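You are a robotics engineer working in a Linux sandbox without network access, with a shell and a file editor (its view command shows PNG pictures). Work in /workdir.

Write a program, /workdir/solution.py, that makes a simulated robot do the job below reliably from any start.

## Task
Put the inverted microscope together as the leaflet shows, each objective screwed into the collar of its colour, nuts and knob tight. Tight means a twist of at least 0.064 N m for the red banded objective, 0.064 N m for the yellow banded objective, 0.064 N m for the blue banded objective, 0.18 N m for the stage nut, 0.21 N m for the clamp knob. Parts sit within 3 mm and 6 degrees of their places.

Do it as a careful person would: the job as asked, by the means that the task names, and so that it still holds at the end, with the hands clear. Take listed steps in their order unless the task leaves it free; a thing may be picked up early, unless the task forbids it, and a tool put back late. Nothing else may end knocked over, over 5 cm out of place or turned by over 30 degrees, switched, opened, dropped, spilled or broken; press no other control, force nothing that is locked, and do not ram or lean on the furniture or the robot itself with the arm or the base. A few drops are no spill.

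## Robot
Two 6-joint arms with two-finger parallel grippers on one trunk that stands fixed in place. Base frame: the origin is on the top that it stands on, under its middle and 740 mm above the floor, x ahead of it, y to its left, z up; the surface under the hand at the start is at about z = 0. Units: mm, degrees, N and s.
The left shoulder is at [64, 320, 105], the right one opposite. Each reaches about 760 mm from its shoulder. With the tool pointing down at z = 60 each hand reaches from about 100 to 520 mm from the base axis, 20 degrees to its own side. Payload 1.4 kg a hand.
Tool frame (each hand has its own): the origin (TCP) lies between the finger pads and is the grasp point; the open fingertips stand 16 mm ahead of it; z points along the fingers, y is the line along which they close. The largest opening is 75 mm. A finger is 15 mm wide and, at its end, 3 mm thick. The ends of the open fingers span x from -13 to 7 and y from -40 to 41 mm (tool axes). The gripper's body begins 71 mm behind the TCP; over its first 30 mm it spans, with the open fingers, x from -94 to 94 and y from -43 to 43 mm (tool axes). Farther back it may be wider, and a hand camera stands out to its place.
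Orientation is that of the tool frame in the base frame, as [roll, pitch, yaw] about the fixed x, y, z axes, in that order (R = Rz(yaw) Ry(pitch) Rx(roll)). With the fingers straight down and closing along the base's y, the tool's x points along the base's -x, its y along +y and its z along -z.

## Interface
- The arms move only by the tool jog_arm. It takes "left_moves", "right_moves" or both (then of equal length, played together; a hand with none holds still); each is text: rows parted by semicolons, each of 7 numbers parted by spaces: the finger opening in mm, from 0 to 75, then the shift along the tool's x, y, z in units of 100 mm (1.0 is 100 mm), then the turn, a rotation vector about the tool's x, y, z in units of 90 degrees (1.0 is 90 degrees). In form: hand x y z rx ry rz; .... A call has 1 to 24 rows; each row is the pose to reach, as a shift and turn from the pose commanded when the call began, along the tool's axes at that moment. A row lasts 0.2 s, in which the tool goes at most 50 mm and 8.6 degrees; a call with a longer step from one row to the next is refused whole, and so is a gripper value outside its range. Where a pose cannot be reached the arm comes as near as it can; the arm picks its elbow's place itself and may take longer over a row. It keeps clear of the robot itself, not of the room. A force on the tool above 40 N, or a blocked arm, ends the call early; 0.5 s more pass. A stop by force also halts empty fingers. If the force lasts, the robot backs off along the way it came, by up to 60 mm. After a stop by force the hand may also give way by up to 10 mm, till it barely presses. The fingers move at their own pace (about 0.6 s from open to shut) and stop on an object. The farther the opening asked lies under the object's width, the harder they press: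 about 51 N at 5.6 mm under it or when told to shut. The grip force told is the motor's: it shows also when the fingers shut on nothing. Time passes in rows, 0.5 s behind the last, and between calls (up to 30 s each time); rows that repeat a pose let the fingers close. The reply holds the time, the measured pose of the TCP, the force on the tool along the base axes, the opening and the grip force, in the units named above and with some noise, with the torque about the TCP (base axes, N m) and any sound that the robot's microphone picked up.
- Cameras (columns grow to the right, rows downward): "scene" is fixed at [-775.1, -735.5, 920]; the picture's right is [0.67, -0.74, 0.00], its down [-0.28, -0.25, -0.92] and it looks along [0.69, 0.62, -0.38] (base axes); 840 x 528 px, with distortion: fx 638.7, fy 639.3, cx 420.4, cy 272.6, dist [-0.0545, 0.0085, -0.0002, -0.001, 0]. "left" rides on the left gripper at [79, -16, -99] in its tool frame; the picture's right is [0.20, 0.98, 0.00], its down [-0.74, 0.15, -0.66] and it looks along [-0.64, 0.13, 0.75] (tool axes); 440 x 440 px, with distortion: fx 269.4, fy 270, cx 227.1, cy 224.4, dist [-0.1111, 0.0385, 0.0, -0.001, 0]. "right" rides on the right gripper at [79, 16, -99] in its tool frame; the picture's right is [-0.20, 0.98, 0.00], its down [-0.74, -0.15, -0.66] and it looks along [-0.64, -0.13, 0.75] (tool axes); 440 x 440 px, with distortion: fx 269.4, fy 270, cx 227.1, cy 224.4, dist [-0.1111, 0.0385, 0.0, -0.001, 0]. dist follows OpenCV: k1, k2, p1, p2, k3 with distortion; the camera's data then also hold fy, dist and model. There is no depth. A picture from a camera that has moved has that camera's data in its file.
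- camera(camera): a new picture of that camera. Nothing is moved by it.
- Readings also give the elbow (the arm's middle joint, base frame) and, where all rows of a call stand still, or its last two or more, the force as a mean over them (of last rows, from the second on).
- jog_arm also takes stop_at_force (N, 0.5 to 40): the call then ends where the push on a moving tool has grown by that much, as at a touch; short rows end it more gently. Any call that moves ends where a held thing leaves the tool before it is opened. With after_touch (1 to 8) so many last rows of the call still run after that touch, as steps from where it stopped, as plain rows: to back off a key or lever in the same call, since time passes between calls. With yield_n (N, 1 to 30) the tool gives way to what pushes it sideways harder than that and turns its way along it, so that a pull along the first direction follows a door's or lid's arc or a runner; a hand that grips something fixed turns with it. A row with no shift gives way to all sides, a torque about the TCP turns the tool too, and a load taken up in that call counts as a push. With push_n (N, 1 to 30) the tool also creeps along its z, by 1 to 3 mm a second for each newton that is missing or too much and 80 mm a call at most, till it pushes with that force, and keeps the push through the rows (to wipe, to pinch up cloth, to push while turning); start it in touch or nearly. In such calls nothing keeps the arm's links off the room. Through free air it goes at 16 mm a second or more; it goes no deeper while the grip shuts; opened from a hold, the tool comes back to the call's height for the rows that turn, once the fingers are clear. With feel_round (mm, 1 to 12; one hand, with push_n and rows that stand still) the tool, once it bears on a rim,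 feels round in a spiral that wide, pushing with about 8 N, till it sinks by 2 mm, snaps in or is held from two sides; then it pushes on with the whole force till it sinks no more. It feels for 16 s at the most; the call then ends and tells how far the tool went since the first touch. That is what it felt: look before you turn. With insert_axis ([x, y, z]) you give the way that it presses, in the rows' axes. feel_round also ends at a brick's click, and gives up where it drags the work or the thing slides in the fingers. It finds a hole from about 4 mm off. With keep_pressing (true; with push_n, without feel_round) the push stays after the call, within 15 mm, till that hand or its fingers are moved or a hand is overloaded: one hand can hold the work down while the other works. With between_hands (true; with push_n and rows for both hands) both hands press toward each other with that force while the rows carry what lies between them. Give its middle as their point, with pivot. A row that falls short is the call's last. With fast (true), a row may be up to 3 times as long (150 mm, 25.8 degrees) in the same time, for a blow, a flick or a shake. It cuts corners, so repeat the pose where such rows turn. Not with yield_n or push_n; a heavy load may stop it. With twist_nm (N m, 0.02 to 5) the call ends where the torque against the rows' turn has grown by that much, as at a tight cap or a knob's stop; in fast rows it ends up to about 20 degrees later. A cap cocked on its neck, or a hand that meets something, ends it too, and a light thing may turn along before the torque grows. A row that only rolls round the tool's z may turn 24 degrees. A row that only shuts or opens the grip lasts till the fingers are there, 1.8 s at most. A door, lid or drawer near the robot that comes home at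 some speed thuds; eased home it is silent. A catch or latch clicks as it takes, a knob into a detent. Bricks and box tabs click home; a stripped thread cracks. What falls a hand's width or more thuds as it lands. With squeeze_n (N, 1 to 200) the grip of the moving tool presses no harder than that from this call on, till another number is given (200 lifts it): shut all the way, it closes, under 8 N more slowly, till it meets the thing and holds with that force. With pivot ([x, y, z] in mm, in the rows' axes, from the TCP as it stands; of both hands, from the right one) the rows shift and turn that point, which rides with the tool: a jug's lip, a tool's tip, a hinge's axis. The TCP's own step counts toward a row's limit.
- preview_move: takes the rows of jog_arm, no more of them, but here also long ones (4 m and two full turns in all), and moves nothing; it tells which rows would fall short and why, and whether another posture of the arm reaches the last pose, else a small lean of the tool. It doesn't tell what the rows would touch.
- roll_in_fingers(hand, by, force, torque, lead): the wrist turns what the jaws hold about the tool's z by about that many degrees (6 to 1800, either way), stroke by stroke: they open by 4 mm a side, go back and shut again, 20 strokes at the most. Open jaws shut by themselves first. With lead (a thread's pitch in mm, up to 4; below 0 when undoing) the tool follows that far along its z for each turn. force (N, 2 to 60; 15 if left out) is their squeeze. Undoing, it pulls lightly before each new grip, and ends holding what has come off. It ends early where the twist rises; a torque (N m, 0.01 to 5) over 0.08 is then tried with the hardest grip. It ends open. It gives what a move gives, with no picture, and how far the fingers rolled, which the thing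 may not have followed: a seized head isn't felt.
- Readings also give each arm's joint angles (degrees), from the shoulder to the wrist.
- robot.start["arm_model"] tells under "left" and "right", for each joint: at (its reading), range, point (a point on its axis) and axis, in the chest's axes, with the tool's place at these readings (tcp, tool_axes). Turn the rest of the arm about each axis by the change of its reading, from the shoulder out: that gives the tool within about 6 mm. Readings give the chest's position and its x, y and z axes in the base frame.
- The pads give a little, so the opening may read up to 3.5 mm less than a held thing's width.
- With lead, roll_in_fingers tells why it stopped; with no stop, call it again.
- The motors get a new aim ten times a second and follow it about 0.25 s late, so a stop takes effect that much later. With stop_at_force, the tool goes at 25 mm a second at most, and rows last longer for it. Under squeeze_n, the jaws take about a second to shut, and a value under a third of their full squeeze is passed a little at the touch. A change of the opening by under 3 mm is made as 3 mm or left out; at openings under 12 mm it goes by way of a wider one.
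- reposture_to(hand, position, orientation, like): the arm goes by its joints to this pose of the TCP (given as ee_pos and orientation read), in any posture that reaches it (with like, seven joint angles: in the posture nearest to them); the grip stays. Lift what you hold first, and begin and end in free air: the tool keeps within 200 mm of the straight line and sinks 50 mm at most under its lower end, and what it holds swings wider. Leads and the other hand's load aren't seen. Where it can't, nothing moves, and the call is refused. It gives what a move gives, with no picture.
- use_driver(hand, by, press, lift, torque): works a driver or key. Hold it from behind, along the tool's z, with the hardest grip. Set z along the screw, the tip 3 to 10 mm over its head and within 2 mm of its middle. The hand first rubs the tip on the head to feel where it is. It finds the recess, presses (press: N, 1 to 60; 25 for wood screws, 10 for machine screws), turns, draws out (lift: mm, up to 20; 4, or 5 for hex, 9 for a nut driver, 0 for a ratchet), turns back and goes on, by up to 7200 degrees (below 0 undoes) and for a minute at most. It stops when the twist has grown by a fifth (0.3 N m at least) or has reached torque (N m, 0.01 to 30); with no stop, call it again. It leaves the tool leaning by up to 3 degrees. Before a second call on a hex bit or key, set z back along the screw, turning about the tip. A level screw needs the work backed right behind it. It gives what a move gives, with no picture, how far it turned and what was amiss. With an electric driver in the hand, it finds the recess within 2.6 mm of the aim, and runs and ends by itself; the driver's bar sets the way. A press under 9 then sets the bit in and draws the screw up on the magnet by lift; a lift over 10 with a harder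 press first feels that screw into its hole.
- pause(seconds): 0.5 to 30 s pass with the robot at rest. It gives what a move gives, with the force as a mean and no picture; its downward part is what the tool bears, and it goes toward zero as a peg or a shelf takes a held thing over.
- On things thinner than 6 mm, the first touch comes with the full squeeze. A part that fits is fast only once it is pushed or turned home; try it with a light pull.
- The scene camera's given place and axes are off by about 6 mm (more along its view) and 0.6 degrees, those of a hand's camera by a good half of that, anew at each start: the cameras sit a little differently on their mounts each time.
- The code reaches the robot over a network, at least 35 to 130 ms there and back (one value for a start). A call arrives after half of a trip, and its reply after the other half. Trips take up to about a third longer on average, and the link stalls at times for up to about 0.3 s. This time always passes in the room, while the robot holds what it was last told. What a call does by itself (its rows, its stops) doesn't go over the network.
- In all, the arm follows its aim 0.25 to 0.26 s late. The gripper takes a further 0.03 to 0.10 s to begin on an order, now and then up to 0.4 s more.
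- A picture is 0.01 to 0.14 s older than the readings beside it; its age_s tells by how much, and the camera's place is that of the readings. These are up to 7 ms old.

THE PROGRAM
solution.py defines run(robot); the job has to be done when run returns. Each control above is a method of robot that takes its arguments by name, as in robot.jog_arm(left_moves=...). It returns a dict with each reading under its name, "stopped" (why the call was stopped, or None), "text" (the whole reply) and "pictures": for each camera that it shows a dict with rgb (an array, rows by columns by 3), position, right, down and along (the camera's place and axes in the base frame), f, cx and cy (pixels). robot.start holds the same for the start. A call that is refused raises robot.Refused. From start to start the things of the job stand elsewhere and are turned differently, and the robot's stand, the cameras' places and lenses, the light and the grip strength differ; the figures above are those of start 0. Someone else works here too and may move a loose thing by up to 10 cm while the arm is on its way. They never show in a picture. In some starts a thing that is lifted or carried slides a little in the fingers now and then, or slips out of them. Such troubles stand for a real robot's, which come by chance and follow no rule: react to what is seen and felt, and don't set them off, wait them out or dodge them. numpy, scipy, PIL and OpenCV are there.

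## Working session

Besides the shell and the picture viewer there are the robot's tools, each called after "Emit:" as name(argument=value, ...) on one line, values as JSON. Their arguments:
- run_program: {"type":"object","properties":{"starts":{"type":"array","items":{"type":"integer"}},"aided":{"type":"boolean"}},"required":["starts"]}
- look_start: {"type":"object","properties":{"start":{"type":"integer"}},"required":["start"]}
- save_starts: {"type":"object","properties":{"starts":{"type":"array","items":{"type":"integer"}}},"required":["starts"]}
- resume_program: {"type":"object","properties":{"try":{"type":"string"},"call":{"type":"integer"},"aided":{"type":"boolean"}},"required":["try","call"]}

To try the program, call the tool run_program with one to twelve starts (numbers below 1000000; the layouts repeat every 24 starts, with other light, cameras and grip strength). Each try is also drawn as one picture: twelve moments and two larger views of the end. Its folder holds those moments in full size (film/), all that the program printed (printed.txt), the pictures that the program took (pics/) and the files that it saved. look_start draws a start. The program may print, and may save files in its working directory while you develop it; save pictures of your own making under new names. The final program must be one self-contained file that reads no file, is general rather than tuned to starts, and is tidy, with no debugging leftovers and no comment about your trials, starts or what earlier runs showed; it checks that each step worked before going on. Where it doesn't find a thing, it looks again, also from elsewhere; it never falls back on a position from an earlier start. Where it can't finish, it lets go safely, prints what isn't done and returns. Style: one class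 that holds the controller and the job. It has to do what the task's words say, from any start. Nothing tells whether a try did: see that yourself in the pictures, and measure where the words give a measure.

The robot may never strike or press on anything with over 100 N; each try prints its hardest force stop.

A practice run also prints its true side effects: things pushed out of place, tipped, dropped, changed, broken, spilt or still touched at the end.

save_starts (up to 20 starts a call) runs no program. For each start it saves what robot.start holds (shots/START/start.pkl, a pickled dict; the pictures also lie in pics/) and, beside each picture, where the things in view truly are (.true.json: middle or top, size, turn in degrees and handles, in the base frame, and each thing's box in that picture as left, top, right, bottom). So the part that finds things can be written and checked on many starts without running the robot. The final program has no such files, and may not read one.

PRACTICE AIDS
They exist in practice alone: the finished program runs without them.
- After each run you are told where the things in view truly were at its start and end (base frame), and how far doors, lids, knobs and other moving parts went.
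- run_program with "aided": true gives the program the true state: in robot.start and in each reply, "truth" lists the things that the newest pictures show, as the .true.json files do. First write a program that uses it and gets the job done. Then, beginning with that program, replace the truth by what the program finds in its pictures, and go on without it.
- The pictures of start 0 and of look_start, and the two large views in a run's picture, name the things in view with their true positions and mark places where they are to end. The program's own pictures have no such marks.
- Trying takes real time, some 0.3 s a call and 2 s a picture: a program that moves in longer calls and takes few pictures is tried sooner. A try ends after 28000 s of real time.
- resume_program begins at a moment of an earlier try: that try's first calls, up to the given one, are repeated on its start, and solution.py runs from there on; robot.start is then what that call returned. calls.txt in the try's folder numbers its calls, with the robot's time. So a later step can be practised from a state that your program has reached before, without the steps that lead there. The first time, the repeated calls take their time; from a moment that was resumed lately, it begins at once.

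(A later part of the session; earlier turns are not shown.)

```bash
cd /workdir; sed -n 1,168p src/b_see.py
```

```text
# ---------------------------------------------------------------- the job

STOCK = {kind: 2 if kind in ('stage nut', 'eyepiece', 'eyecup') else 1 for kind in MODELS}
# Turn about its own axis after which a thing looks the same (others: any turn).
PERIOD = {'stand': 360, 'leaflet': 360, 'nosepiece': 360, 'lamp arm': 360, 'stage plate': 180, 'lamp pillar': 180}


def job_step(name, kind, host, seat, depth, twist=0., lead=1., rest=0., hover=16.):
    """A part, what it goes on, its final pose there, how far it slides on, and how much higher it is brought.

    A screwed part also has the torque that makes it tight, its lead, and the height at which its thread takes.
    """
    return Record(name=name, kind=kind, host=host, seat=seat, depth=depth, twist=twist, lead=lead, rest=rest,
                  clear=depth + hover, tilt=np.eye(4))


def table_step(kind, spot):
    return job_step(kind, kind, None, spot, 0, hover=RISE)


# How far a part is lifted straight up before it travels.
RISE = 66
STEPS = [
    job_step('nosepiece', 'nosepiece', 'stand', pose((28, 0, 52.2)), 10.1),
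    *[job_step(kind, kind, 'nosepiece', COLLARS[colour] @ shift(Z, 7.75), 5, .064, .75, 2.3)
      for kind, colour in (('red objective', RED), ('yellow objective', YELLOW), ('blue objective', BLUE))],
    job_step('stage plate', 'stage plate', 'stand', shift(Z, 110), 22),
    *[job_step(f'stage nut {i + 1}', 'stage nut', 'stand', pose((x, y, 120)), 12, .18, 1, 6) for i, (x, y) in enumerate(STUDS)],
    job_step('dish ring', 'dish ring', 'stage plate', shift(Z, 3), 7),
    job_step('culture dish', 'culture dish', 'dish ring', shift(Z, 12), 5),
    job_step('lamp pillar', 'lamp pillar', 'stand', pose((112.5, 0, 49.3)), 50.5),
    job_step('lamp arm', 'lamp arm', 'lamp pillar', shift(Z, 146), 21, hover=30),
    job_step('clamp knob', 'clamp knob', 'lamp pillar', shift(Z, 168), 13, .21, 1, 6),
    job_step('condenser', 'condenser', 'lamp arm', LAMP_RING @ shift(Z, -19.9), 36.2),
    job_step('light filter', 'light filter', 'condenser', shift(Z, 42.3), 5.7),
    job_step('lamp housing', 'lamp housing', 'lamp arm', LAMP_RING @ shift(Z, 16.3), 12),
    *[job_step(f'eyepiece {i + 1}', 'eyepiece', 'stand', tube @ shift(Z, -22), 22) for i, tube in enumerate(TUBES)],
    *[job_step(f'eyecup {i + 1}', 'eyecup', f'eyepiece {i + 1}', shift(Z, 44), 10) for i in range(2)]]

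ALONG, ACROSS, ROUND = (0, 180), (90, 270), range(0, 360, 15)


def grip_at(tip, width, turns=ROUND, ahead=0., aside=0., handicap=0, skew=0, cant=0, slack=16, squeeze=200, squash=0):
    """A grip: the fingertips' height, the part's width there, the hand's headings and its offset from the part's axis.

    With a skew the fingers come down that much out of line, and turn the part as they close.
    With a cant the hand leans that much to its side. The fingers open wider than the part by the slack.
    """
    gap = min(width + slack + .6 * abs(skew), 75)
    tip = max(tip, 2 + gap / 2 * np.sin(np.radians(abs(cant))))
    return Record(place=(ahead, aside, tip), tip=tip, width=width, turns=np.array(turns), handicap=handicap, skew=skew,
                  cant=cant, squeeze=squeeze, squash=squash, gap=gap)


GRIPS = {
    'nosepiece': [grip_at(15, 21.2)],
    'red objective': [grip_at(18.6, 22.5)],
    'yellow objective': [grip_at(20, 22.5)],
    'blue objective': [grip_at(24, 22.5)],
    'stage plate': [grip_at(2, 52.5, ALONG, aside=y) for y in (48.5, -48.5)]
                   + [grip_at(2, 57.5, ACROSS, aside=y, handicap=3) for y in (51, -51)],
    'stage nut': [grip_at(4, 26)],
    'dish ring': [grip_at(9, 58)],
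    'culture dish': [grip_at(6.8, 35, squeeze=8)],
    'lamp pillar': [grip_at(z, width, turns) for z in (104, 120) for width, turns in ((32, ALONG), (26, ACROSS))],
    'lamp arm': [grip_at(3, 22.6, [0], -50), grip_at(3, 22.6, [180], 50), grip_at(16.3, 35.7, ACROSS)],
    'clamp knob': [grip_at(4, 32)],
    'condenser': [grip_at(38, 39.7)],
    'light filter': [grip_at(7.5, 31.6, squeeze=20)],
    'lamp housing': [grip_at(22, 49.5)],
    'eyepiece': [grip_at(29, 29.7)],
    'eyecup': [grip_at(13, 7, aside=y, squeeze=30) for y in (16.2, -16.2)]}
PITCHES = np.array([0, 7, 14, 21, 28, 35, 40, 45, 50])
# The middle of the finger pads, in the tool's axes.
PAD = shift(Z, 10)
# Spread of a roughly known pose on the table, the same with one end propped up, and how far seated parts may lean.
ON_TABLE, PROPPED = (30, 30, .1, .1, .1, 15), (30, 30, 6, .1, 3, 15)
LEAN = {'stand': .02, 'lamp pillar': .12, 'lamp arm': .7}
# How far the parts that screws bear on may shift and turn in their seats between two pictures.
SEAT_PLAY = {'nosepiece': (.2, .2, 0, .1, .1, 1.2), 'stage plate': (.25, .25, .1, .05, .05, .2),
             'lamp pillar': (.1, .1, 0, .1, .1, .3), 'lamp arm': (.15, .15, .2, .4, .4, .4)}
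# A leaning hand gives way outward at a touch, so parts with little lead-in are aimed this much short of their seat.
UNDERSHOOT = {'lamp arm': 1, 'clamp knob': .6, 'light filter': .6}
# Reach in pixels of each stage of a wide edge match.
WIDE = (7, 6, 5, 4, 3, 2, 2)
# Travelling heights before and after the tall things are found.
HIGH, LOW = 195, 62
# Heights at which a fallen part can lie: the table, the stand's deck and the stage plate.
LEVELS = (0, 50, 120)

# The postures in which things can rest. Each has a model of its own, the part's pose in it,
# and the posture that is a quarter turn nearer to upright.
POSTURES = {kind: Record(part=kind, rest=np.eye(4), nearer=None) for kind in MODELS}
# Upright and upside down, by each other: from afar the two look much the same.
LOOK_ALIKE = {}


def add_posture(kind, part, rest, nearer):
    POSTURES[kind], MODELS[kind] = Record(part=part, rest=rest, nearer=nearer), moved(MODELS[part], rest)


def on_its_side(part, along, height, width, slant=0., roll=0, ends=(), **softness):
    """A lying part is gripped some way along its axis, which is at some height there and may slant; or endwise.

    `ends` are other places along it, with their widths, for when its middle is hemmed in.
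    """
    kind, tip, half = part + (' on its edge' if roll else ' on its side'), max(height - 8.5, 2), MODELS[part].centre[2]
    add_posture(kind, part, shift(Z, height) @ spin(Y, slant - 90) @ pose(-along * Z, roll * Z), part)
    GRIPS[kind] = [grip_at(tip, width, ALONG, skew=skew, handicap=1.2 * abs(skew), **softness) for skew in (0, 25, -25)]
    GRIPS[kind] += [grip_at(tip, girth, [90 - 90 * side], side * (along - place), cant=cant, slack=9, handicap=40)
                    for place, girth in ends for side in (1, -1) for cant in (0, 18, -18)[:1 if half > 30 else 3]]
    if half < 30:
        askew = min(25, 250 / half)
        GRIPS[kind] += [grip_at(tip, width, ALONG, skew=skew, cant=cant, slack=9, handicap=30 + abs(skew), **softness)
                        for cant in (18, -18) for skew in (0, 25, -25)]
        GRIPS[kind] += [grip_at(tip, 2 * half, [90 * side], ahead, side * (half - along), skew=skew, slack=16 - abs(ahead),
                                handicap=20 + 2 * abs(ahead) + abs(skew), squeeze=20)
                        for side in (1, -1) for ahead, skew in ((0, 0), *grid((5, -5), (0, askew, -askew)))]
    PERIOD[kind] = 360


def upside_down(part, height, width, **softness):
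    kind = part + ' upside down'
    add_posture(kind, part, shift(Z, 2 * MODELS[part].centre[2]) @ spin(Y, 180), part + ' on its side')
    GRIPS[kind] = [grip_at(max(height - 8.5, 2), width, **softness)]
    LOOK_ALIKE[part], LOOK_ALIKE[kind] = kind, part


on_its_side('red objective', 19, 11.3, 22.5, ends=[(8, 22.5)])
on_its_side('yellow objective', 22, 11.3, 22.5, ends=[(8, 22.5)])
on_its_side('blue objective', 26, 11.3, 22.5, ends=[(8, 22.5), (35, 22.5)])
on_its_side('stage nut', 11, 13, 26)
on_its_side('dish ring', 13, 29, 58)
on_its_side('clamp knob', 12, 16, 32)
on_its_side('lamp pillar', 112, 13, 32, ends=[(55, 32)])
on_its_side('lamp pillar', 112, 16, 26, roll=90, ends=[(55, 26)])
on_its_side('condenser', 42, 20.5, 39.7, 8.9)
on_its_side('light filter', 11, 15.8, 31.6, squeeze=20)
on_its_side('lamp housing', 32, 24.8, 49.5, ends=[(10, 49.5)])
on_its_side('eyepiece', 36, 14.9, 29.7, ends=[(7, 22.6), (22, 29.7)])
on_its_side('eyecup', 17, 19.2, 38, 10.2, squeeze=7, squash=24)
upside_down('stage nut', 10.5, 26)
upside_down('dish ring', 10.5, 58)
upside_down('clamp knob', 11, 32)
upside_down('condenser', 30, 29.5)
upside_down('light filter', 11, 31.6, squeeze=20)
upside_down('lamp housing', 30, 49.5)
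upside_down('eyepiece', 24, 29.7)
upside_down('eyecup', 17, 32.8, squeeze=7, squash=19)


def grip_poses(style, pitches):
    """Hand poses for a grip, by lean about the fingers' closing line and by heading."""
    pitch = pitches[:, None]
    lowest = 5.5 * np.cos(np.radians(pitch)) + 6.6 * np.sin(np.radians(abs(pitch)))
    lean = spin(X, style.cant) @ spin(Y, 180 - pitch)
    return spin(Z, style.turns) @ pose(style.place) @ shift(Z, lowest) @ lean @ inverse(PAD)


def idle_turn(kind, offset):
    """The share of a pose's turn about z that makes no difference to a kind of thing."""
    turn = np.degrees(np.arctan2(offset[1, 0] - offset[0, 1], offset[0, 0] + offset[1, 1]))
    return PERIOD[kind] * round(turn / PERIOD[kind]) if kind in PERIOD else turn


class Assembler:
```

```bash
cd /workdir; sed -n 168,372p src/b_see.py
```

```text
class Assembler:
    """Controls both arms, keeps track of all things, and does the job."""

    def __init__(self, robot):
        self.robot = robot
        self.state, self.cov = np.zeros(0), np.zeros((0, 0))
        self.things = [Record(part=kind, kind=kind, frame=None, carrier=None, trust=0, proven=False, last=None, fell=False,
                              lenience=0, tight=False, slots=self.new_slots(ON_TABLE))
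                       for kind, count in STOCK.items() for _ in range(count)]
        self.arms = [self.new_arm(name) for name in ('left', 'right')]
        self.note(robot.start)
        self.fitted, self.ghosts = {}, []
        self.random = np.random.default_rng(0)
        cells = grid(np.arange(0, 760, 25), np.arange(-950, 951, 25), [15])
        self.cells = cells[self.in_work_area(cells)]
        self.unseen, self.searching = np.ones(len(self.cells)), False

    # ------------------------------------------------------------ the filter

    def new_slots(self, spread):
        start = len(self.state)
        self.state, self.cov = np.pad(self.state, (0, len(spread))), np.pad(self.cov, (0, len(spread)))
        slots = np.arange(start, len(self.state))
        self.cov[slots, slots] = np.square(spread)
        return slots

    def new_arm(self, name):
        start = self.robot.start
        foot = np.add(start['arm_model'][name]['point'][0], start['chest position'])
        read = self.read_pose(start, name)
        slots = self.new_slots(np.r_[FOOT_SPREAD[name], ARM_SPREAD[6:]])
        return Record(name=name, base=pose((*foot[:2], 0)), slots=slots, aim=read, last_look=read,
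                      mount=inverse(read) @ self.camera_pose(start['pictures'][name]), opening=75., opened=75.,
                      table=None, held=None, entry=None, way_out=None, blocked=np.zeros((0, 6)), parked=False)

    @staticmethod
    def read_pose(reply, name):
        turn = Rotation.from_euler('xyz', reply[name + '_orientation'], degrees=True)
        return pose(reply[name + '_ee_pos'], turn.as_rotvec(degrees=True))

    @staticmethod
    def camera_pose(picture):
        turn = Rotation.from_matrix(np.transpose([picture[key] for key in ('right', 'down', 'along')]))
        return pose(picture['position'], turn.as_rotvec(degrees=True))

    def note(self, reply):
        for arm in self.arms:
            arm.read, arm.gap = self.read_pose(reply, arm.name), reply[arm.name + '_finger_gap']
            arm.force, arm.torque = (np.array(reply[arm.name + key]) for key in ('_contact_force', '_wrist_torque'))

    def tool(self, arm, state=None):
        """Where a hand truly is."""
        state = self.state if state is None else state
        return chain(arm.base, solve(arm.base, arm.read)[0], state[..., arm.slots])[-1]

    def camera(self, arm, state=None):
        state = self.state if state is None else state
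        return self.tool(arm, state) @ arm.mount @ twist(state[..., arm.slots[MOUNT]])

    def place_of(self, thing, state=None):
        """Where a thing truly is. It rests on the table, in a hand or on the stand."""
        if thing.frame is None:
            raise RuntimeError(f'the {thing.kind} is not where it was')
        state = self.state if state is None else state
        own = thing.frame @ twist(state[thing.slots])
        if thing.carrier is None:
            return own
        return (self.tool if self.is_arm(thing.carrier) else self.place_of)(thing.carrier, state) @ own

    def centre_of(self, thing, state=None):
        return carry(self.place_of(thing, state), [MODELS[thing.kind].centre])[0]

    def is_arm(self, carrier):
        return any(carrier is arm for arm in self.arms)

    def put(self, thing, frame, spread, carrier=None, axes=None):
        """Start a thing's estimate afresh at a pose in its carrier. The spread is along its own axes or along `axes`."""
        thing.frame, thing.carrier = frame, carrier
        self.state[thing.slots] = self.cov[thing.slots] = self.cov[:, thing.slots] = 0
        root = np.linalg.solve(screws(frame), screws(frame if axes is None else axes)) * spread
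        self.cov[np.ix_(thing.slots, thing.slots)] = root @ root.T

    def ancestry(self, thing):
        """A thing and all that carries it."""
        if thing is None or self.is_arm(thing):
            return []
        return [thing] + self.ancestry(thing.carrier)

    def motions(self, state):
        """For each hand, camera and thing: the world motion that each entry of the state gives it."""
        found = {}
        for arm in self.arms:
            nudged = np.tile(state, (len(arm.slots), 1))
            nudged[np.arange(len(arm.slots)), arm.slots] += .01
            for key, locate in ((id(arm), self.tool), (arm.name, self.camera)):
                here, found[key] = locate(arm, state), np.zeros((6, len(state)))
                found[key][:, arm.slots] = screws(here) @ untwist(inverse(here) @ locate(arm, nudged)).T / .01
        for thing in sorted(self.known(), key=lambda thing: len(self.ancestry(thing))):
            found[id(thing)] = found.get(id(thing.carrier), np.zeros((6, len(state)))).copy()
            found[id(thing)][:, thing.slots] = screws(self.place_of(thing, state))
        return found

    def known(self, part=None):
        return [thing for thing in self.things
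                if part in (None, thing.part) and all(link.frame is not None for link in self.ancestry(thing))]

    # ------------------------------------------------------------ seeing

    def picture(self, arm):
        """Take a picture, and let the drift forget as much as the hand has moved since the last one."""
        shot = self.robot.camera(camera=arm.name)['pictures'][arm.name]
        arm.read = self.camera_pose(shot) @ inverse(arm.mount)
        moved, arm.last_look = untwist(inverse(arm.last_look) @ arm.read), arm.read
        keep, slots = np.exp(-.6 - norm(moved[:3]) / 100 - norm(moved[3:]) / 30), arm.slots[PLAY.start:]
        self.state[slots] *= keep
        self.cov[slots] *= keep
        self.cov[:, slots] *= keep
        self.cov[slots, slots] += (1 - keep ** 2) * ARM_SPREAD[PLAY.start:] ** 2
        image = cv2.GaussianBlur(np.asarray(shot['rgb'], np.float32), (0, 0), .6)
        noise = np.median(norm(image[:200, 2:] - image[:200, :-2]))
        view = Record(arm=arm, image=image, grain=max(.6 * noise, .008 * np.median(image[:200])), maps={}, merit={},
                      lens=np.array([[shot['f'], 0, shot['cx']], [0, shot['fy'], shot['cy']], [0, 0, 1]]),
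                      distortion=np.array(shot['dist'], float))
        rows, columns = image.shape[:2]
        pixels = grid(np.arange(2, rows, 4), np.arange(2, columns, 4))[:, ::-1]
        rays, camera = rays_of(view, pixels), self.camera(arm)
        owner = cast(self.scene(arm, self.state), rays)[2]
        hand = ((owner >= 0) & (owner < 3)).reshape(-1, len(range(2, columns, 4))).astype(np.uint8)
        view.open = cv2.dilate(cv2.resize(hand, (columns, rows), interpolation=cv2.INTER_NEAREST), np.ones((7, 7))) == 0
        bare = pixels[(owner < 0) & self.in_work_area(self.on_level(camera, rays, 0)) & view.open[pixels[:, 1], pixels[:, 0]]]
        if len(bare) > 1500 or arm.table is None:
            arm.table = np.median(hues(image)[bare[:, 1], bare[:, 0]], 0)
        view.table = arm.table
        return view

    @staticmethod
    def on_level(camera, rays, height):
        """Where rays from a camera meet a level plane."""
        rays = rays @ camera[:3, :3].T
        return camera[:3, 3] + rays * ((height - camera[2, 3]) / np.minimum(rays[:, 2], -1e-3))[:, None]

    def in_work_area(self, points):
        reach = np.array([norm(points[..., :2] - arm.base[:2, 3]) for arm in self.arms])
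        return (reach.min(0) < 700) & (reach.min(0) > 90) & (norm(points[..., :2]) > 70) & (points[..., 0] > -20)

    def scene(self, arm, state):
        """Models and poses in a hand's camera: its fingers, its palm, then all known things."""
        seen_from = inverse(self.camera(arm, state))
        tool = seen_from @ self.tool(arm, state)
        hand = [(finger, tool @ shift(Y, side * arm.gap / 2)) for finger, side in zip(FINGERS, (1, -1))] + [(PALM, tool)]
        return hand + [(MODELS[thing.kind], seen_from @ self.place_of(thing, state)) for thing in self.known()]

    def index_of(self, thing):
        return 3 + [other is thing for other in self.known()].index(True)

    def match(self, view, things, reaches=(3, 2.5, 2, 2), fingers=False, guess=None):
        """Fit the state to a picture's edges, without yet believing it.

        `guess` maps points in the camera to where a coarse search has found them.
        """
        arm, state = view.arm, self.state.copy()
        owners = [arm] * 3 + self.known()
        subjects = [i for i, owner in enumerate(owners) if any(owner is thing for thing in things) or i < 2 * fingers]
        motions, cov = self.motions(state), self.cov
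        for stage, reach in enumerate([None] * (guess is not None) + list(reaches)):
            scene, camera = self.scene(arm, state), self.camera(arm, state)
            if stage % 2 == 0 or stage == 1 and guess is not None:
                edges = subjects and trace(view, scene, subjects)
                if not (edges and len(edges.curve)):
                    return Record(state=self.state, cov=self.cov, quality={}, extent={}, surprise=0, agreed=0, expected=0)
                room = elbow_room(edges)
            frames = np.array([frame for _, frame in scene])
            point = carry(frames[edges.owner], edges.local[:, None])[:, 0]
            pixel = project(view, point)
            if reach is None:
                offset = ((project(view, carry(guess, point)) - pixel) * edges.normal).sum(1)
                clear, weight = 0 * offset, .2
            else:
                offset, clear = measure(view, edges, pixel, reach, room if reach <= 3 else None)
                weight = clear * (room.min(1) > 2.2) / (1 + (offset / (.25 * reach)) ** 2) / (.17 * reach) ** 2
            weight = weight * np.minimum(1, 5 / np.bincount(edges.curve)[edges.curve])
            slope = np.stack([((project(view, point + .01 * axis) - pixel) * edges.normal).sum(1) / .01
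                              for axis in (X, Y, Z)], -1) @ camera[:3, :3].T
            rows = np.c_[slope, np.cross(carry(camera, point), slope)]
            information, pull = np.zeros_like(self.cov), np.zeros_like(state)
            for index in np.unique(edges.owner):
                mine, motion = edges.owner == index, motions[id(owners[index])] - motions[arm.name]
                weighted = rows[mine].T * weight[mine]
                information += motion.T @ (weighted @ rows[mine]) @ motion
                pull += motion.T @ (weighted @ (offset[mine] + rows[mine] @ (motion @ (state - self.state))))
            gain = np.linalg.inv(np.eye(len(state)) + information @ self.cov)
            cov = self.cov @ gain
            state, surprise = self.state + cov @ pull, (gain @ pull) @ cov @ pull
        plain = edges.sides[:, 0] == edges.sides[:, 1]
        count = np.where(plain, .3, 1) * np.where(room.min(1) > 2.2, 1, .2)
        agreed = np.bincount(edges.owner, count * (clear > .2) * (abs(offset) < .9), len(owners))
        extent = np.bincount(edges.owner, count, len(owners))
        return Record(state=state, cov=(cov + cov.T) / 2, surprise=surprise, agreed=agreed.sum(), expected=extent.sum(),
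                      quality={id(owners[i]): agreed[i] / (extent[i] + 1) for i in subjects},
                      extent={id(owners[i]): extent[i] for i in subjects})

    def believe(self, fit):
        self.state, self.cov = fit.state, fit.cov

    def search(self, view, kind, tilt, level):
```

```bash
cd /workdir; sed -n 372,667p src/b_see.py
```

```text
    def search(self, view, kind, tilt, level):
        """The likeliest poses of a kind of thing resting at some level, and in a camera that may be tilted."""
        body, camera, period = MODELS[kind], self.camera(view.arm) @ spin(X, tilt), PERIOD.get(kind, 0)
        slack, anchor = slack_for(body), body.centre * (kind != 'leaflet')
        rows, columns = view.open.shape
        pixels = grid(np.arange(0, columns, slack), np.arange(0, rows, slack))
        points = self.on_level(camera, rays_of(view, pixels), anchor[2] + level)
        distance = norm(points - camera[:3, 3])
        pixel_size = body.radius * view.lens[0, 0] / distance
        keep = self.in_work_area(points) & (distance < 650) & (pixel_size < 330)
        keep &= self.distance_to(self.known(), points) > 0
        if level:
            keep &= self.distance_to(self.known('stand') + self.known('stage plate'), points - (anchor[2] + 2) * Z) < 0
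        for stand in self.known('stand'):
            keep &= norm(points - self.place_of(stand)[:3, 3]) < 630
        materials = np.r_[body.cones[:, 10], body.quads[:, 12]]
        key = CREAM if CREAM in materials else int(materials.max() if kind.count('objective') == 0 else materials[3])
        if key != STEEL:
            present = (likeness(view, slack)[key] < .6) | ~view.open
            keep &= cv2.distanceTransform(present.astype(np.uint8), cv2.DIST_L2, 3)[pixels[:, 1], pixels[:, 0]] < .5 * pixel_size
        cells, found = (pixels // (22 * slack)) @ [1, 100], []
        for cell in np.unique(cells[keep]):
            spots = points[keep & (cells == cell)]
            size = pixel_size[keep & (cells == cell)].mean()
            turns = np.arange(0, 30, np.clip(130 * slack / size, 5, 15)) if period else np.zeros(1)
            away = (spots.mean(0) - camera[:3, 3]) @ [1, 1j, 0]
            for yaw in np.angle(away, True) + [-45, -15, 15] if kind == 'leaflet' else np.arange(0, period or 1, 30):
                frames = pose(spots[:, None], (yaw + turns)[:, None] * Z).reshape(-1, 4, 4) @ pose(-anchor)
                middle = pose(spots.mean(0), (yaw + turns.mean()) * Z) @ pose(-anchor)
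                edges = trace(view, [(body, inverse(camera) @ middle)], [0], max(3, size / 7), slack + 1, False)
                rating = rate(view, thinned(edges, 70), inverse(camera) @ frames, slack)
                found.append((rating.max(), frames[rating.argmax()]))
        best = []
        for rating, frame in sorted(found, key=lambda item: -item[0]):
            if rating < .2 or len(best) > slack:
                break
            change = [untwist(inverse(other) @ frame) for other in best]
            if all(norm(c[:3]) > min(.4 * body.radius, 40) or period and abs(c[5]) > 20 for c in change):
                best.append(frame)
        return [(frame, inverse(camera) @ frame) for frame in best]

    def distance_to(self, things, points):
        """Signed distance from points to the nearest solid of some things, up to 130 mm."""
        flat = points.reshape(-1, 3)
        nearest = np.full(len(flat), 130.)
        for thing in things:
            body = MODELS[thing.kind]
            local = carry(inverse(self.place_of(thing)), flat)
            near = np.flatnonzero(((local - body.centre) ** 2).sum(1) < (body.radius + 130) ** 2)
            for solid in body.solids if len(near) else ():
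                beyond = abs(carry(solid[:12].reshape(3, 4), local[near]))
                if not solid[13]:
                    beyond = np.c_[norm(beyond[:, :2]), np.full(len(near), -1e3), beyond[:, 2]]
                beyond -= solid[12:]
                nearest[near] = np.minimum(nearest[near], norm(np.maximum(beyond, 0)) + np.minimum(beyond.max(1), 0))
        return nearest.reshape(points.shape[:-1])

    def calibrate_mount(self, view):
        """Find how the camera sits on the hand from where it sees the fingers."""
        view = Record(**{**vars(view), 'open': view.open | True})
        edges = trace(view, self.scene(view.arm, self.state)[:3], (0, 1), aside=3)
        edges.local = edges.point
        moves = pose(grid(*[np.arange(-9, 9.1, 1.5)] * 3))
        fits = [self.match(view, [], (4, 3, 2, 2), True, moves[i]) for i in np.argsort(-rate(view, edges, moves, 2))[:4]]
        self.believe(max(fits, key=lambda fit: fit.agreed))

    def appraise(self, view, thing, state):
        """How well a thing's edges and colours agree with a picture."""
        scene = self.scene(view.arm, state)
        index = self.index_of(thing)
        edges = trace(view, scene, [index], 3)
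        return rate(view, edges, scene[index][1][None], 1)[0] if len(edges.curve) else 0

    def hunt(self, view, edges, about, cov, count, slack):
        """The move about some axes that best lays traced edges on the picture, by random trials that narrow down."""
        edges.local, root, draws = edges.point, np.linalg.cholesky(cov), np.zeros((1, 6))
        for stage in range(4):
            draws = self.random.choice(draws, count) + self.random.normal(size=(count, 6)) @ root.T * .6 ** stage
            rating = rate(view, edges, about @ twist(draws) @ inverse(about), max(slack - stage, 2))
            draws = draws[np.argsort(-rating)[:15]]
        return about @ twist(draws[0]) @ inverse(about)

    def home_in(self, view, thing, frame, seen):
        """Refine a thing's rough pose in the camera, allowing for the camera's errors."""
        body, camera, slack = MODELS[thing.kind], self.camera(view.arm), slack_for(MODELS[thing.kind])
        self.put(thing, frame, ON_TABLE)
        centre = carry(seen, [body.centre])[0]
        about = pose(centre, unit(np.cross(Z, centre)) * np.degrees(np.arccos(unit(centre)[2])))
        motions, aside = self.motions(self.state), 1.2 * slack * norm(centre) / view.lens[0, 0]
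        slope = np.linalg.solve(screws(camera @ about), motions[id(thing)] - motions[view.arm.name])
        information = np.linalg.inv(slope @ self.cov @ slope.T) + np.diag(np.array([aside, aside, 99, 5, 5, 5]) ** -2.)
        edges = thinned(trace(view, [(body, seen)], [0], 4, 3, False), 130)
        return self.hunt(view, edges, about, np.linalg.inv(information), 40 * slack ** 2, slack) @ seen

    def try_out(self, view, thing, frame, seen):
        """Fit a thing on the table from a rough pose and its pose in the camera, and tell how convincing it looks."""
        self.put(thing, frame, PROPPED if thing.kind.startswith('lamp pillar on') else ON_TABLE)
        guess = seen @ inverse(frame) @ self.camera(view.arm)
        fit = self.match(view, [thing], (4, 3, 2, 2) if thing.kind in GRIPS else WIDE, guess=guess)
        return np.sqrt(self.appraise(view, thing, fit.state) * fit.quality.get(id(thing), 0)), fit

    def scan(self, view, kinds, tilt=0):
        """Look in a picture for those things of some kinds whose place is not known.

        Things that fell are sought in any posture, and on the stand too.
        """
        def missing(kind):
            return next((thing for thing in self.things if thing.frame is None and thing.part == POSTURES[kind].part
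                         and (thing.fell or thing.part == kind)), None)

        finds = []
        for kind in filter(missing, kinds):
            thing = missing(kind)
            thing.kind = kind
            for level in LEVELS if thing.fell and kind in GRIPS else [0]:
                for frame, seen in self.search(view, kind, tilt, level):
                    seen = self.home_in(view, thing, frame, seen)
                    merit, fit = self.try_out(view, thing, frame, seen)
                    finds.append(Record(merit=merit - .03 * (kind != thing.part) - .05 * (level > 0), kind=kind, frame=frame,
                                        seen=seen, centre=self.centre_of(thing, fit.state)))
                    thing.frame = None
        for find in sorted(finds, key=lambda find: -find.merit):
            thing, room = missing(find.kind), self.distance_to(self.known(), find.centre)
            astray = thing and thing.last is not None and norm((find.centre - thing.last)[:2]) > 250
            if thing and room > 5 and find.merit > (.76 if find.kind == 'leaflet' else .63 if astray else .55):
                thing.kind, thing.trust, thing.proven, view.merit[id(thing)] = find.kind, 0, False, find.merit
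                self.believe(self.try_out(view, thing, find.frame, find.seen)[1])
                self.log('FOUND', find.kind, find.merit, untwist(self.place_of(thing))[[0, 1, 2, 5]], [f'{f.kind} {f.merit:.2f}' for f in finds if thing.fell and f.merit > .45])

    def loosen(self, thing, spread, axes):
        """Allow for a thing having moved along some axes, which are given in its carrier."""
        root = np.linalg.solve(screws(thing.frame), screws(axes)) * spread
        self.cov[np.ix_(thing.slots, thing.slots)] += root @ root.T

    def track(self, view, thing, axes, spread, loosen=True):
        """Follow a thing that may have moved along some axes, which are given in its carrier; far if it fits badly."""
        def quality(fit):
            return fit.quality.get(id(thing), 1)

        def merit(fit):
            return quality(fit) * self.appraise(view, thing, fit.state)

        def likeliest(count, scale):
            draws = self.random.normal(size=(count, 6)) * np.linspace(0, scale, count)[:, None]
            moves = about @ twist(draws * spread) @ inverse(about)
            rating = rate(view, edges, moves, 2) / (1 + norm(draws) / 25 / max(scale - 1, 1))
            return moves[rating.argmax()], rating.max() / max(rating[0], 1e-3)

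        scene, index = self.scene(view.arm, self.state), self.index_of(thing)
        edges = thinned(trace(view, scene, [index], 4, 3), 120)
        edges.local, about = edges.point, scene[index][1] @ inverse(thing.frame) @ axes
        levers = norm(np.cross(carry(inverse(about), edges.point)[:, None], np.eye(3))).max(0, initial=30)
        spread = spread * np.r_[1, 1, 1, 30 / levers]
        self.loosen(thing, .07 * spread, axes)
        if len(edges.curve) < 9:
            return
        move, gain = likeliest(4000, 1.5)
        if gain > 1.12:
            self.log('slip', thing.kind, untwist(inverse(about) @ move @ about), gain)
            self.loosen(thing, loosen * .7 * spread, axes)
            self.believe(self.match(view, [thing], guess=move))
        near, cov = self.match(view, [thing]), self.cov.copy()
        if quality(near) < .6:
            self.loosen(thing, 2 * spread, axes)
            far = max((self.match(view, [thing], WIDE, guess=likeliest(1500, 5)[0]) for _ in range(6)), key=merit)
            self.log('far', thing.kind, quality(near), quality(far), merit(near), merit(far), (far.state - self.state)[thing.slots])
            self.believe(far if merit(far) > max(1.5 * merit(near), .2) else Record(state=self.state, cov=cov))

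    def look(self, arm, released=None, spread=None):
        """Take a picture and update everything in it. Things that are plainly not where they were are sought anew.

        A picture that doesn't fit tells nothing while the camera's own place is uncertain.
        """
        view = self.picture(arm)
        if arm.held and arm.held.kind == 'lamp pillar':
            self.check_slide(view, arm.held)
        if arm.held:
            self.track(view, arm.held, PAD, (3, .3, 4, .7, 5, .5), arm.held.trust > 0)
        things = [thing for thing in self.known() if thing.kind != 'leaflet']
        if released:
            self.believe(self.fit_scene(view, [thing for thing in things if thing is not released]))
            self.track(view, released, released.frame, spread)
        first = fit = self.match(view, [released]) if released else self.fit_scene(view, things)
        agreement = sum(fit.extent[id(thing)] * (fit.quality[id(thing)] - .5) for thing in things
                        if thing.proven and id(thing) in fit.extent)
        if agreement < 0 and np.trace(self.camera_cov(arm)[:3, :3]) > 12 ** 2:
            self.log('look', view, arm.name, 'not registered')
            return view
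        doubted = [id(thing) for thing in things if fit.quality.get(id(thing), 0) < .35 and fit.extent.get(id(thing))]
        if doubted:
            fit = self.fit_scene(view, [thing for thing in things if id(thing) not in doubted and not released])
        self.believe(fit)
        view.merit = {id(thing): np.sqrt(self.appraise(view, thing, self.state) * first.quality[id(thing)])
                      for thing in things if first.extent.get(id(thing), 0) > (120 if thing.kind == 'stand' else 12)}
        self.log('look', view, arm.name, f'{fit.agreed:.0f}/{fit.expected:.0f} s{fit.surprise:.0f}', [(t.kind, view.merit[id(t)]) for t in things if id(t) in view.merit])
        for thing in things:
            if thing.carrier is None and view.merit.get(id(thing), 1) < .82:
                if thing.kind == 'lamp pillar' and first.extent[id(thing)] > 55:
                    self.reconsider(view, thing, thing.kind, 90)
                elif thing.fell and thing.kind in LOOK_ALIKE:
                    self.reconsider(view, thing, LOOK_ALIKE[thing.kind])
            merit = view.merit.get(id(thing), .5)
            thing.trust = max(min(thing.trust + int(merit > .6) - int(merit < .42 - thing.lenience) - int(merit < .2), 2), -1)
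            thing.proven |= thing.trust > 1
            if thing.trust < 0 and thing.carrier is None:
                self.forget(thing)
        if any(thing.frame is None for thing in self.things):
            for tilt in (0, 3, -3):
                self.scan(view, ['stand'], tilt)
            self.scan(view, ['leaflet'] * len(self.known('stand')))
            if self.known('stand') and (self.known('leaflet') or self.searching):
                self.scan(view, list(GRIPS))
                self.unseen *= 1 - .85 * self.sight(arm, self.camera(arm), self.cells, True)
        return view

    def reconsider(self, view, thing, kind, turn=0):
        """Fit a thing afresh, as it is and in a like posture or heading, and take that one if it fits clearly better."""
        def trial(posture, rough):
            thing.kind = posture
            return self.try_out(view, thing, rough, self.home_in(view, thing, rough, inverse(self.camera(view.arm)) @ rough))

        kept = Record(state=self.state.copy(), cov=self.cov.copy(), frame=thing.frame, kind=thing.kind)
        here = self.place_of(thing)
        (plain, _), (other, fit) = trial(thing.kind, here), trial(kind, here @ spin(Z, turn))
        if other > max(plain, view.merit[id(thing)], .53) + .07:
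            self.log('turned', kept.kind, kind, plain, other)
            view.merit[id(thing)] = other
        else:
            thing.kind, thing.frame, fit = kept.kind, kept.frame, kept
        self.believe(fit)

    def check_slide(self, view, thing):
        """Fit the held pillar at every height in the fingers, and shift it there if one fits clearly better."""
        frame, cov, trials = thing.frame, self.cov.copy(), []
        gripped_at = (inverse(frame @ twist(self.state[thing.slots])) @ PAD)[2, 3]
        self.loosen(thing, (2, .3, 2, .5, 2, .4), PAD)
        for lift in (0, *gripped_at - np.arange(100, 152, 3)):
            thing.frame = frame @ shift(Z, lift)
            fit = self.match(view, [thing], WIDE)
            merit = fit.quality.get(id(thing), 0) * self.appraise(view, thing, fit.state)
            trials.append(Record(merit=merit + .08 * (abs(lift) < 5), lift=lift, frame=thing.frame, fit=fit))
        best = max(trials, key=lambda trial: trial.merit)
        self.log('slide', best.lift, best.merit, max(t.merit for t in trials if abs(t.lift - best.lift) > 7))
        if abs(best.lift) < 5 or best.merit < .3:
            thing.frame, self.cov = frame, cov
        else:
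            thing.frame = best.frame
            self.believe(best.fit)

    def forget(self, thing):
        """A thing is not where it was: the table round that place, and where it surely was last, has to be searched again.

        The tall pillar leaves a ghost, which the arms go round until it is found.
        A fallen part may lie in clutter, so each time it is given up it is judged more leniently.
        """
        self.log('forget', thing.kind)
        places = [thing.last] * (thing.last is not None)
        if thing.frame is not None:
            places.append(self.centre_of(thing))
            thing.last = places[-1] if thing.proven else thing.last
            if thing.kind == 'lamp pillar' and thing.carrier is None:
                self.put(thing, self.place_of(thing), ON_TABLE)
                self.ghosts = [Record(**vars(thing))]
        for place in places:
            self.unseen = np.maximum(self.unseen, .02 + np.exp(-(norm((self.cells - place)[:, :2]) / 110) ** 2))
        thing.frame = thing.carrier = None
        thing.lenience = min(thing.lenience + .05 * thing.fell, .15)

    def camera_cov(self, arm):
        """Covariance of a camera's pose, in its own axes."""
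        slope = np.linalg.solve(screws(self.camera(arm)), self.motions(self.state)[arm.name])
        return slope @ self.cov @ slope.T

    def fit_scene(self, view, things):
        """Match a picture with a short and a long reach; if the camera's pose is uncertain, search for that too."""
        def score(fit):
            return fit.agreed - fit.surprise / 2

        arm, resting = view.arm, [thing for thing in things if not self.is_arm(thing.carrier)]
        fit, cov = max(self.match(view, things), self.match(view, things, WIDE), key=score), self.camera_cov(arm)
        spread = np.sqrt(np.diag(cov))
        doubt = norm(spread[3:5]) + norm(spread[:2]) / 5
        if resting and (doubt > .6 or fit.agreed < .5 * fit.expected):
            edges = thinned(trace(view, self.scene(arm, self.state), [self.index_of(thing) for thing in resting], 7, 4), 200)
            if not len(edges.curve):
                return fit
            edges.local, limit = edges.point, np.clip(2.5 * doubt, 2.4, 10.2)
            span, rolls = np.arange(-limit, limit + .1, .6), int(spread[5] * 1.5)
            turns = grid(span, span, np.arange(-rolls, rolls + 1) * 1.5)
            rating, guesses = rate(view, edges, pose(turn=turns), 3), []
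            for _ in range(3):
                guesses.append(pose(turn=turns[rating.argmax()]))
                rating[norm(turns - turns[rating.argmax()]) < 1.6] = 0
            guesses += [self.hunt(view, edges, np.eye(4), 1.5 * cov, 4000, 4) for _ in range(5 * (norm(spread[:3]) > 12))]
            fit = max([fit] + [self.match(view, things, WIDE, guess=guess) for guess in guesses], key=score)
        return fit
```

```bash
cd /workdir; cat dev/off.py; cat dev/ed.py; cat dev/tail.py; ls runs | tail -30; grep -n "eyecup 2" -A30 runs/051_start66/log.txt | cut -c1-220 | tail -50
```

```text
import sys,pickle,time,os
import numpy as np
np.set_printoptions(precision=2,suppress=True,linewidth=180)
for f in sorted(os.listdir('/workdir/src')):
    if f[0] in 'abcd' and f.endswith('.py'): SRC=globals().get('SRC','')+open('/workdir/src/'+f).read()
open('/tmp/sol.py','w').write(SRC); sys.path.insert(0,'/tmp')
from sol import *
import sol
def overlay(A,view,scale=2,gain=1.3,extra=(),state=None,box=(0,0,440,400),text=''):
    im=cv2.resize((np.clip(view.image/255*gain,0,1)**.8*255).astype('uint8'),None,fx=scale,fy=scale,interpolation=cv2.INTER_CUBIC)
    st=A.state if state is None else state
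    sc=A.scene(view.arm,st)+[(MODELS[k],inverse(A.camera(view.arm,st))@T) for k,T in extra]
    e=trace(view,sc,range(len(sc)),3)
    for u,o in zip((e.pixel+.5)*scale-.5,e.owner): cv2.circle(im,(int(u[0]*16),int(u[1]*16)),12,(255,0,255) if o<len(sc)-len(extra) else (255,255,0),-1,cv2.LINE_AA,4)
    im=np.ascontiguousarray(im[int(box[1]*scale):int(box[3]*scale),int(box[0]*scale):int(box[2]*scale)][::-1,::-1]); cv2.putText(im,text,(3,14),0,.5,(255,255,0)); return im
def save(name,ims,cols=2):
    h=max(i.shape[0] for i in ims); w=max(i.shape[1] for i in ims); M=np.zeros((h*((len(ims)+cols-1)//cols),w*cols,3),'uint8')
    for k,i in enumerate(ims): M[h*(k//cols):h*(k//cols)+i.shape[0],w*(k%cols):w*(k%cols)+i.shape[1]]=i
    cv2.imwrite(name,M[:,:,::-1])
class Fake:
    def __init__(s,start): s.start=start; s.next=start
    def camera(s,camera): return s.next
import json,glob,copy
def rundir(r): return sorted(glob.glob(f'/workdir/runs/{r}*'))[-1]
import functools
@functools.cache
def replies(r): return pickle.load(open(rundir(r)+'/replies.pkl','rb'))
def picfile(r,n):
    cams=[x[0] for x in replies(r) if x[1]=='camera']; fs=sorted(glob.glob(f'{rundir(r)}/pics/*.png'),key=lambda f:int(f.split('/')[-1].split('_')[0]))
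    return fs[len(fs)-len(cams)+cams.index(n)]
def shot(r,n):
    f=picfile(r,n); d=json.load(open(f[:-4]+'.json')); d['rgb']=cv2.imread(f)[:,:,::-1]; return {'pictures':{f.split('_')[-1][:-4]:d}}
def restore(path):
    n,d=pickle.load(open(path,'rb')); A=Assembler.__new__(Assembler); vars(A).update(d); A.robot=Fake(None)
    for t in A.things: vars(t).setdefault('part',t.kind); vars(t).setdefault('fell',False); vars(t).setdefault('last',None); vars(t).setdefault('lenience',0); vars(t).setdefault('proven',t.trust>1)
    vars(A).setdefault('ghosts',[])
    for a in A.arms: vars(a).setdefault('entry',shift(Z,60)@A.tool(a))
    return A
def _log(A,*w):
    if VERB[0]: print(*[round(float(x),2) if isinstance(x,(float,np.floating)) else ' '.join(f'{k.split()[-1]}{100*m:.0f}' for k,m in x) if isinstance(x,list) and x and isinstance(x[0],tuple) else x for x in w if not isinstance(x,Record)])
VERB=[1]; Assembler.log=_log
def feed(A,r,n):
    """make the next picture be call n of run r"""
    R={x[0]:x for x in replies(r)}; k=max([k for k in R if k<n and 'left_finger_gap' in R[k][3]],default=None)
    if k: A.note(R[k][3])
    A.robot.next=shot(r,n); return A.arms[R[n][2]['camera']=='right']
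def merits(A,view): return ' '.join(f"{t.kind}:{100*view.merit[id(t)]:.0f}" for t in A.known() if id(t) in view.merit)
class Done(Exception): pass
class Replay:
    """gives the recorded replies, whatever is asked; raises Done after call `end`"""
    Refused=KeyError
    def __init__(s,r,n,end): s.r,s.n,s.end=r,n,end; s.R={x[0]:x for x in replies(r)}; s.last=[x[3] for x in replies(r) if x[0]<=n and x[1]!='camera'][-1]
    def jog_arm(s,**k):
        if s.R[s.n+1][1]!='camera': s.n+=1; s.last=s.R[s.n][3]
        return s.last
    pause=jog_arm
    def camera(s,camera):
        while s.R[s.n+1][1]!='camera': s.jog_arm(); s.A.note(s.last)
        s.n+=1
        if s.n>s.end: raise Done
        return shot(s.r,s.n)
def replay(r,ck,end,go=None):
    A=restore(f'{rundir(r)}/ck/{ck}.pkl'); A.robot=Replay(r,ck,end); A.robot.A=A; look=A.look; A.views=[]
    def l(*a,**k): v=look(*a,**k); A.views.append((A.robot.n,v)); v.maps={}; return v
    A.look=l
    try: (go or (lambda A:[A.fit(s) for s in STEPS if s.name not in A.fitted]))(A)
    except Done: pass
    return A
def fresh(r,end=10**6):
    """an Assembler at the start of run r, fed by its recorded replies"""
    d=rundir(r); E=pickle.load(open(d+'/end.pkl','rb'))[1]; R=replies(r); first=[x[3] for x in R if x[1]=='jog_arm'][0]
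    st=dict(first); st['chest position']=[0,0,0]; st['arm_model']={a.name:{'point':[a.base[:3,3]]} for a in E['arms']}; st['pictures']={}
    for a in E['arms']:
        p=json.load(open(f'{d}/pics/000_{a.name}.json')); st['pictures'][a.name]=p
        T=Assembler.camera_pose(p)@inverse(a.mount); st[a.name+'_ee_pos']=T[:3,3]; st[a.name+'_orientation']=Rotation.from_matrix(T[:3,:3]).as_euler('xyz',degrees=True)
    rob=Replay.__new__(Replay); rob.r,rob.n,rob.end=r,0,end; rob.R={x[0]:x for x in R}; rob.last=st; rob.start=st
    A=Assembler(rob); rob.A=A; look=A.look; A.views=[]
    def l(*a,**k): v=look(*a,**k); A.views.append((rob.n,v)); v.maps={}; return v
    A.look=l; return A
def until(f,*a):
    try: f(*a)
    except Done: pass
def sub(path, old, new):
    path='/workdir/src/'+{'a':'a_head.py','b':'b_see.py','c':'c_move.py','d':'d_job.py'}[path]
    s=open(path).read(); assert s.count(old)==1, (s.count(old), old); open(path,'w').write(s.replace(old,new))
def redef(path, name, new):
    """replace a method (or top-level def) by name"""
    import re
    path='/workdir/src/'+{'a':'a_head.py','b':'b_see.py','c':'c_move.py','d':'d_job.py'}[path]
    s=open(path).read(); m=re.search(r'^( *)def '+name+r'\(.*?(?=\n\n+ {0,4}(?:def |@|# ---|class |[A-Z_]+ = )|\Z)',s,re.S|re.M); assert m,name
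    if new: s=s[:m.start()]+new.strip('\n')+s[m.end():]
    else: s=s[:m.start()]+s[m.end():].lstrip('\n')
    open(path,'w').write(s.rstrip('\n')+'\n')


# ================= development only =================
import os, pickle, time, traceback
np.set_printoptions(precision=2, suppress=True, linewidth=200)
_print=print
def print(*a,**k):
    with open('log.txt','a') as f: _print(*a,file=f)
class Proxy:
    def __init__(s, robot, n=0):
        s.r=robot; s.start=robot.start; s.Refused=robot.Refused; s.n=n; s.t=robot.start.get('t',0); s.replies=[]
    def __getattr__(s, name):
        def call(**kw):
            o=getattr(s.r,name)(**kw); s.n+=1; s.t=o.get('t',s.t); s.last=o
            s.replies.append((s.n,name,kw,{k:v for k,v in o.items() if k!='pictures'}))
            ex=[x for x in o['text'].split('\n') if x.strip() and not x.startswith(('stops so far','left_','right_','t:','chest','left joints','right joints'))]
            if name!='camera' and (ex or o['stopped']): print(f'   [{s.n}] TEXT',[x[:110] for x in ex] or o['stopped'])
            return o
        return call
def overlay_(A,view,scale=2):
    im=cv2.resize((np.clip(view.image/np.percentile(view.image[:250],95)*.85,0,1)**.8*255).astype('uint8'),None,fx=scale,fy=scale,interpolation=cv2.INTER_CUBIC)
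    sc=A.scene(view.arm,A.state); e=trace(view,sc,range(len(sc)),4)
    for u in (e.pixel+.5)*scale-.5: cv2.circle(im,(int(u[0]*16),int(u[1]*16)),12,(255,0,255),-1,cv2.LINE_AA,4)
    return np.ascontiguousarray(im[:400*scale][::-1,::-1,::-1])
def dump_(A,path):
    d={k:v for k,v in vars(A).items() if k!='robot'}
    for arm in A.arms:
        if hasattr(arm,'view'): arm.view.maps={}
    pickle.dump((A.robot.n,d),open(path,'wb'))
LOOKS=[]; SHORT={k:(p.part.split()[0] if 'objective' in k else p.part.split()[-1])+('' if k==p.part else '~' if 'its' in k else '^') for k,p in POSTURES.items()}
def log_(A,*w):
    n=A.robot.n
    if w[0]=='look':
        os.makedirs('ov',exist_ok=True); cv2.imwrite(f'ov/{n:04d}.jpg',overlay_(A,w[1]),[1,88]); v=w[1]; w=w[:1]+w[2:]
        LOOKS.append(dict(n=n,arm=v.arm.name,gap=v.arm.gap,cam=A.camera(v.arm),tool=A.tool(v.arm),read=v.arm.read,things=[(t.kind,A.place_of(t),'hand' if A.is_arm(t.carrier) else t.carrier and t.carrier.kind,v.merit.get(id(t))) for t in A.known()]))
    if w[:2]==('CK','TROUBLE') and isinstance(w[2],ValueError): print(traceback.format_exc()[-700:])
    if w[0]=='CK':
        os.makedirs('ck',exist_ok=True); dump_(A,f'ck/{n}.pkl')
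    w=[' '.join(f'{SHORT[k]}{round(100*m)}' for k,m in x) if isinstance(x,list) and x and isinstance(x[0],tuple) else x for x in w]
    print(f'[{n} {A.robot.t:.0f}s]',*[round(float(x),2) if isinstance(x,(float,np.floating)) else str(x).replace('\n','') for x in w])
Assembler.log=log_
def run(robot):
    t=time.time(); res=None
    if robot.start.get('t',0)>0 or 'arm_model' not in robot.start:
        L=[l.split() for l in open('/workdir/dev/resume.txt') if l.strip()]; C=[pickle.load(open(l[0],'rb')) for l in L]
        k=np.argmin([sum(norm(a.read[:3,3]-robot.start[a.name+'_ee_pos']) for a in c[1]['arms']) for c in C]); res=L[k]
        n,d=C[k]; A=Assembler.__new__(Assembler); vars(A).update(d); A.robot=Proxy(robot,n); print('resumed',res)
        for th in A.things: vars(th).setdefault('part',th.kind); vars(th).setdefault('fell',False); vars(th).setdefault('last',None); vars(th).setdefault('lenience',0); vars(A).setdefault('ghosts',[]); vars(th).setdefault('proven',th.trust>1)
        for a in A.arms: vars(a).setdefault('least_gap',getattr(a,'width',0)-6); vars(a).setdefault('entry',shift(Z,60)@A.tool(a))
    if not res: A=Assembler(Proxy(robot))
    try:
        if res and len(res)>1: exec(open(res[1]).read(),{**globals(),'A':A})
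        elif os.path.exists('/workdir/dev/script.py'): exec(open('/workdir/dev/script.py').read(),{**globals(),'A':A})
        else: A.assemble()
    except Exception: print(traceback.format_exc()[-900:]); _print(traceback.format_exc()[-120:])
    pickle.dump(A.robot.replies,open('replies.pkl','wb')); dump_(A,'end.pkl'); pickle.dump(LOOKS,open('looks.pkl','wb'))
    for th in A.known(): print('END',th.kind,untwist(A.place_of(th)),th.carrier.kind if th.carrier is not None and not A.is_arm(th.carrier) else '')
    _print('real time',round(time.time()-t),'cpu',round(time.process_time()))
047_start22
048_start22
049_start22
050_start44
050_start45
050_start46
050_start47
050_start59
050_start61
050_start70
050_start74
050_start75
050_start76
050_start77
050_start78
051_start62
051_start63
051_start64
051_start65
051_start66
051_start72
051_start73
051_start79
051_start80
051_start81
051_start82
051_start84
052_start73
053_start63
054_start63
721:[797 1669s] CK eyecup 2 brought
722-[799 1672s] look left 333/379 s3 eyepiece72 eyepiece71 eyecup83 eyecup86
723-[799 1672s] lined [ 0.55 -2.27 14.85 -0.39 -0.23  0.  ]
724-[800 1674s]   above [ 0.93 -0.45 11.76 -0.35 -0.32  0.  ] [ 0.2  0.2 -0.2]
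725-[801 1676s] pecked [0. 0. 0.] [-0.62  0.76  7.62  0.29 -0.03 -0.  ] [-1.2  1.1  5.5]
726-[802 1677s] pressed [-2.08  0.54  4.97  0.31  0.74 -0.  ] [-2.4  2.3  9.2] [ 4.56 -0.27  1.04 -0.1   0.92  0.17]
727-[803 1677s] slip eyecup [-0.56 -0.13 -2.18  0.38  2.3  -0.21] 1.48
728-[803 1677s] look left 315/381 s23 eyepiece72 eyepiece70 eyecup80 eyecup73
729-[803 1677s] seen [-0.63 -0.4   7.39  0.59 -4.08 -0.  ]
730-[804 1681s] pressed [-0.72  0.64  0.64 -0.23  0.1  -0.  ] [-0.4  2.3  2.8] [ 4.3  -0.88 -0.9   0.08  0.93  0.01]
731-[805 1683s] pressed [-0.73  0.69  0.08  0.16  0.59 -0.  ] [-1.4  1.6  5.7] [ 6.35 -0.62 -0.07  0.15  1.53 -0.1 ]
732-[806 1683s] slip eyecup [-0.83 -0.19 -0.94  0.33  2.4  -0.07] 1.13
733-[806 1683s] far eyecup 0.52 0.87 0.38 0.69 [-0.01 -1.19  0.09 -3.71 -1.96 -1.21]
734-[806 1683s] look left 300/359 s9 eyepiece69 eyepiece66 eyecup78 eyecup83
735-[806 1683s] seen [ 0.69 -0.1   1.5   1.98 -6.07  0.  ]
736-[810 1688s] far eyecup 0.53 0.52 0.29 0.28 [ 0.07 -0.2   0.39  0.44 -0.21 -0.  ]
737-[810 1688s] look left 51/95 s3 eyecup54
738-[810 1688s] inspected [ 0.05 -0.14  0.25  0.33 -0.19  0.  ] 0.54
739:[810 1688s] CK eyecup 2 done
740-[813 1694s] travel left [[ 38. -18. 101.  68.   6. -29.] [ 93. -13.  92.  77.   2.  -3.]] 1 [38.91 80.  ] 20
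741-The microscope is put together.
742-END stand [312.18 269.15   0.26  -0.    -0.07 -85.9 ] 
743-END leaflet [491.58 245.99   0.06  -0.11  -0.06   1.98] 
744-END nosepiece [314.07 241.31  52.08  -0.    -0.09 -88.3 ] stand
745-END red objective [313.27 269.31  60.33   0.1    0.05  91.5 ] nosepiece
746-END yellow objective [338.81 227.97  60.36  -0.08   0.04 -28.64] nosepiece
747-END blue objective [ 290.38  226.43   60.67    0.13    0.19 -148.46] nosepiece
748-END stage plate [313.04 268.46 110.05  -0.13  -0.12 -86.02] stand
749-END stage nut [369.3  341.08 120.25  -0.06  -0.05 -86.07] stand
750-END stage nut [254.98 197.4  120.34  -0.11  -0.11 -85.88] stand
751-END dish ring [313.54 268.64 113.18   0.24  -0.22 -86.07] stage plate
752-END culture dish [314.03 268.9  125.2    0.39  -0.21 -86.05] dish ring
753-END lamp pillar [319.95 156.76  49.71  -0.26  -0.42 -86.12] stand
754-END lamp arm [319.89 157.57 195.58  -0.59  -0.45 -86.35] lamp pillar
755-END clamp knob [319.46 157.97 217.64  -0.38  -0.31 -86.09] lamp pillar
756-END condenser [312.53 269.82 174.98  -0.23  -0.48 -86.46] lamp arm
757-END light filter [312.15 269.94 217.68  -0.2   -0.46 -86.45] condenser
758-END lamp housing [312.57 269.7  211.15  -0.4   -0.41 -86.33] lamp arm
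759-END eyepiece [334.93 401.68 102.29 -19.31 -19.99 -84.21] stand
760-END eyepiece [270.9  396.77 102.63 -19.15 -20.17 -84.23] stand
761-END eyecup [333.71 420.28 141.44 -19.23 -20.07 -84.22] eyepiece
762-END eyecup [269.57 415.6  142.65 -19.03 -20.56 -84.14] eyepiece
```

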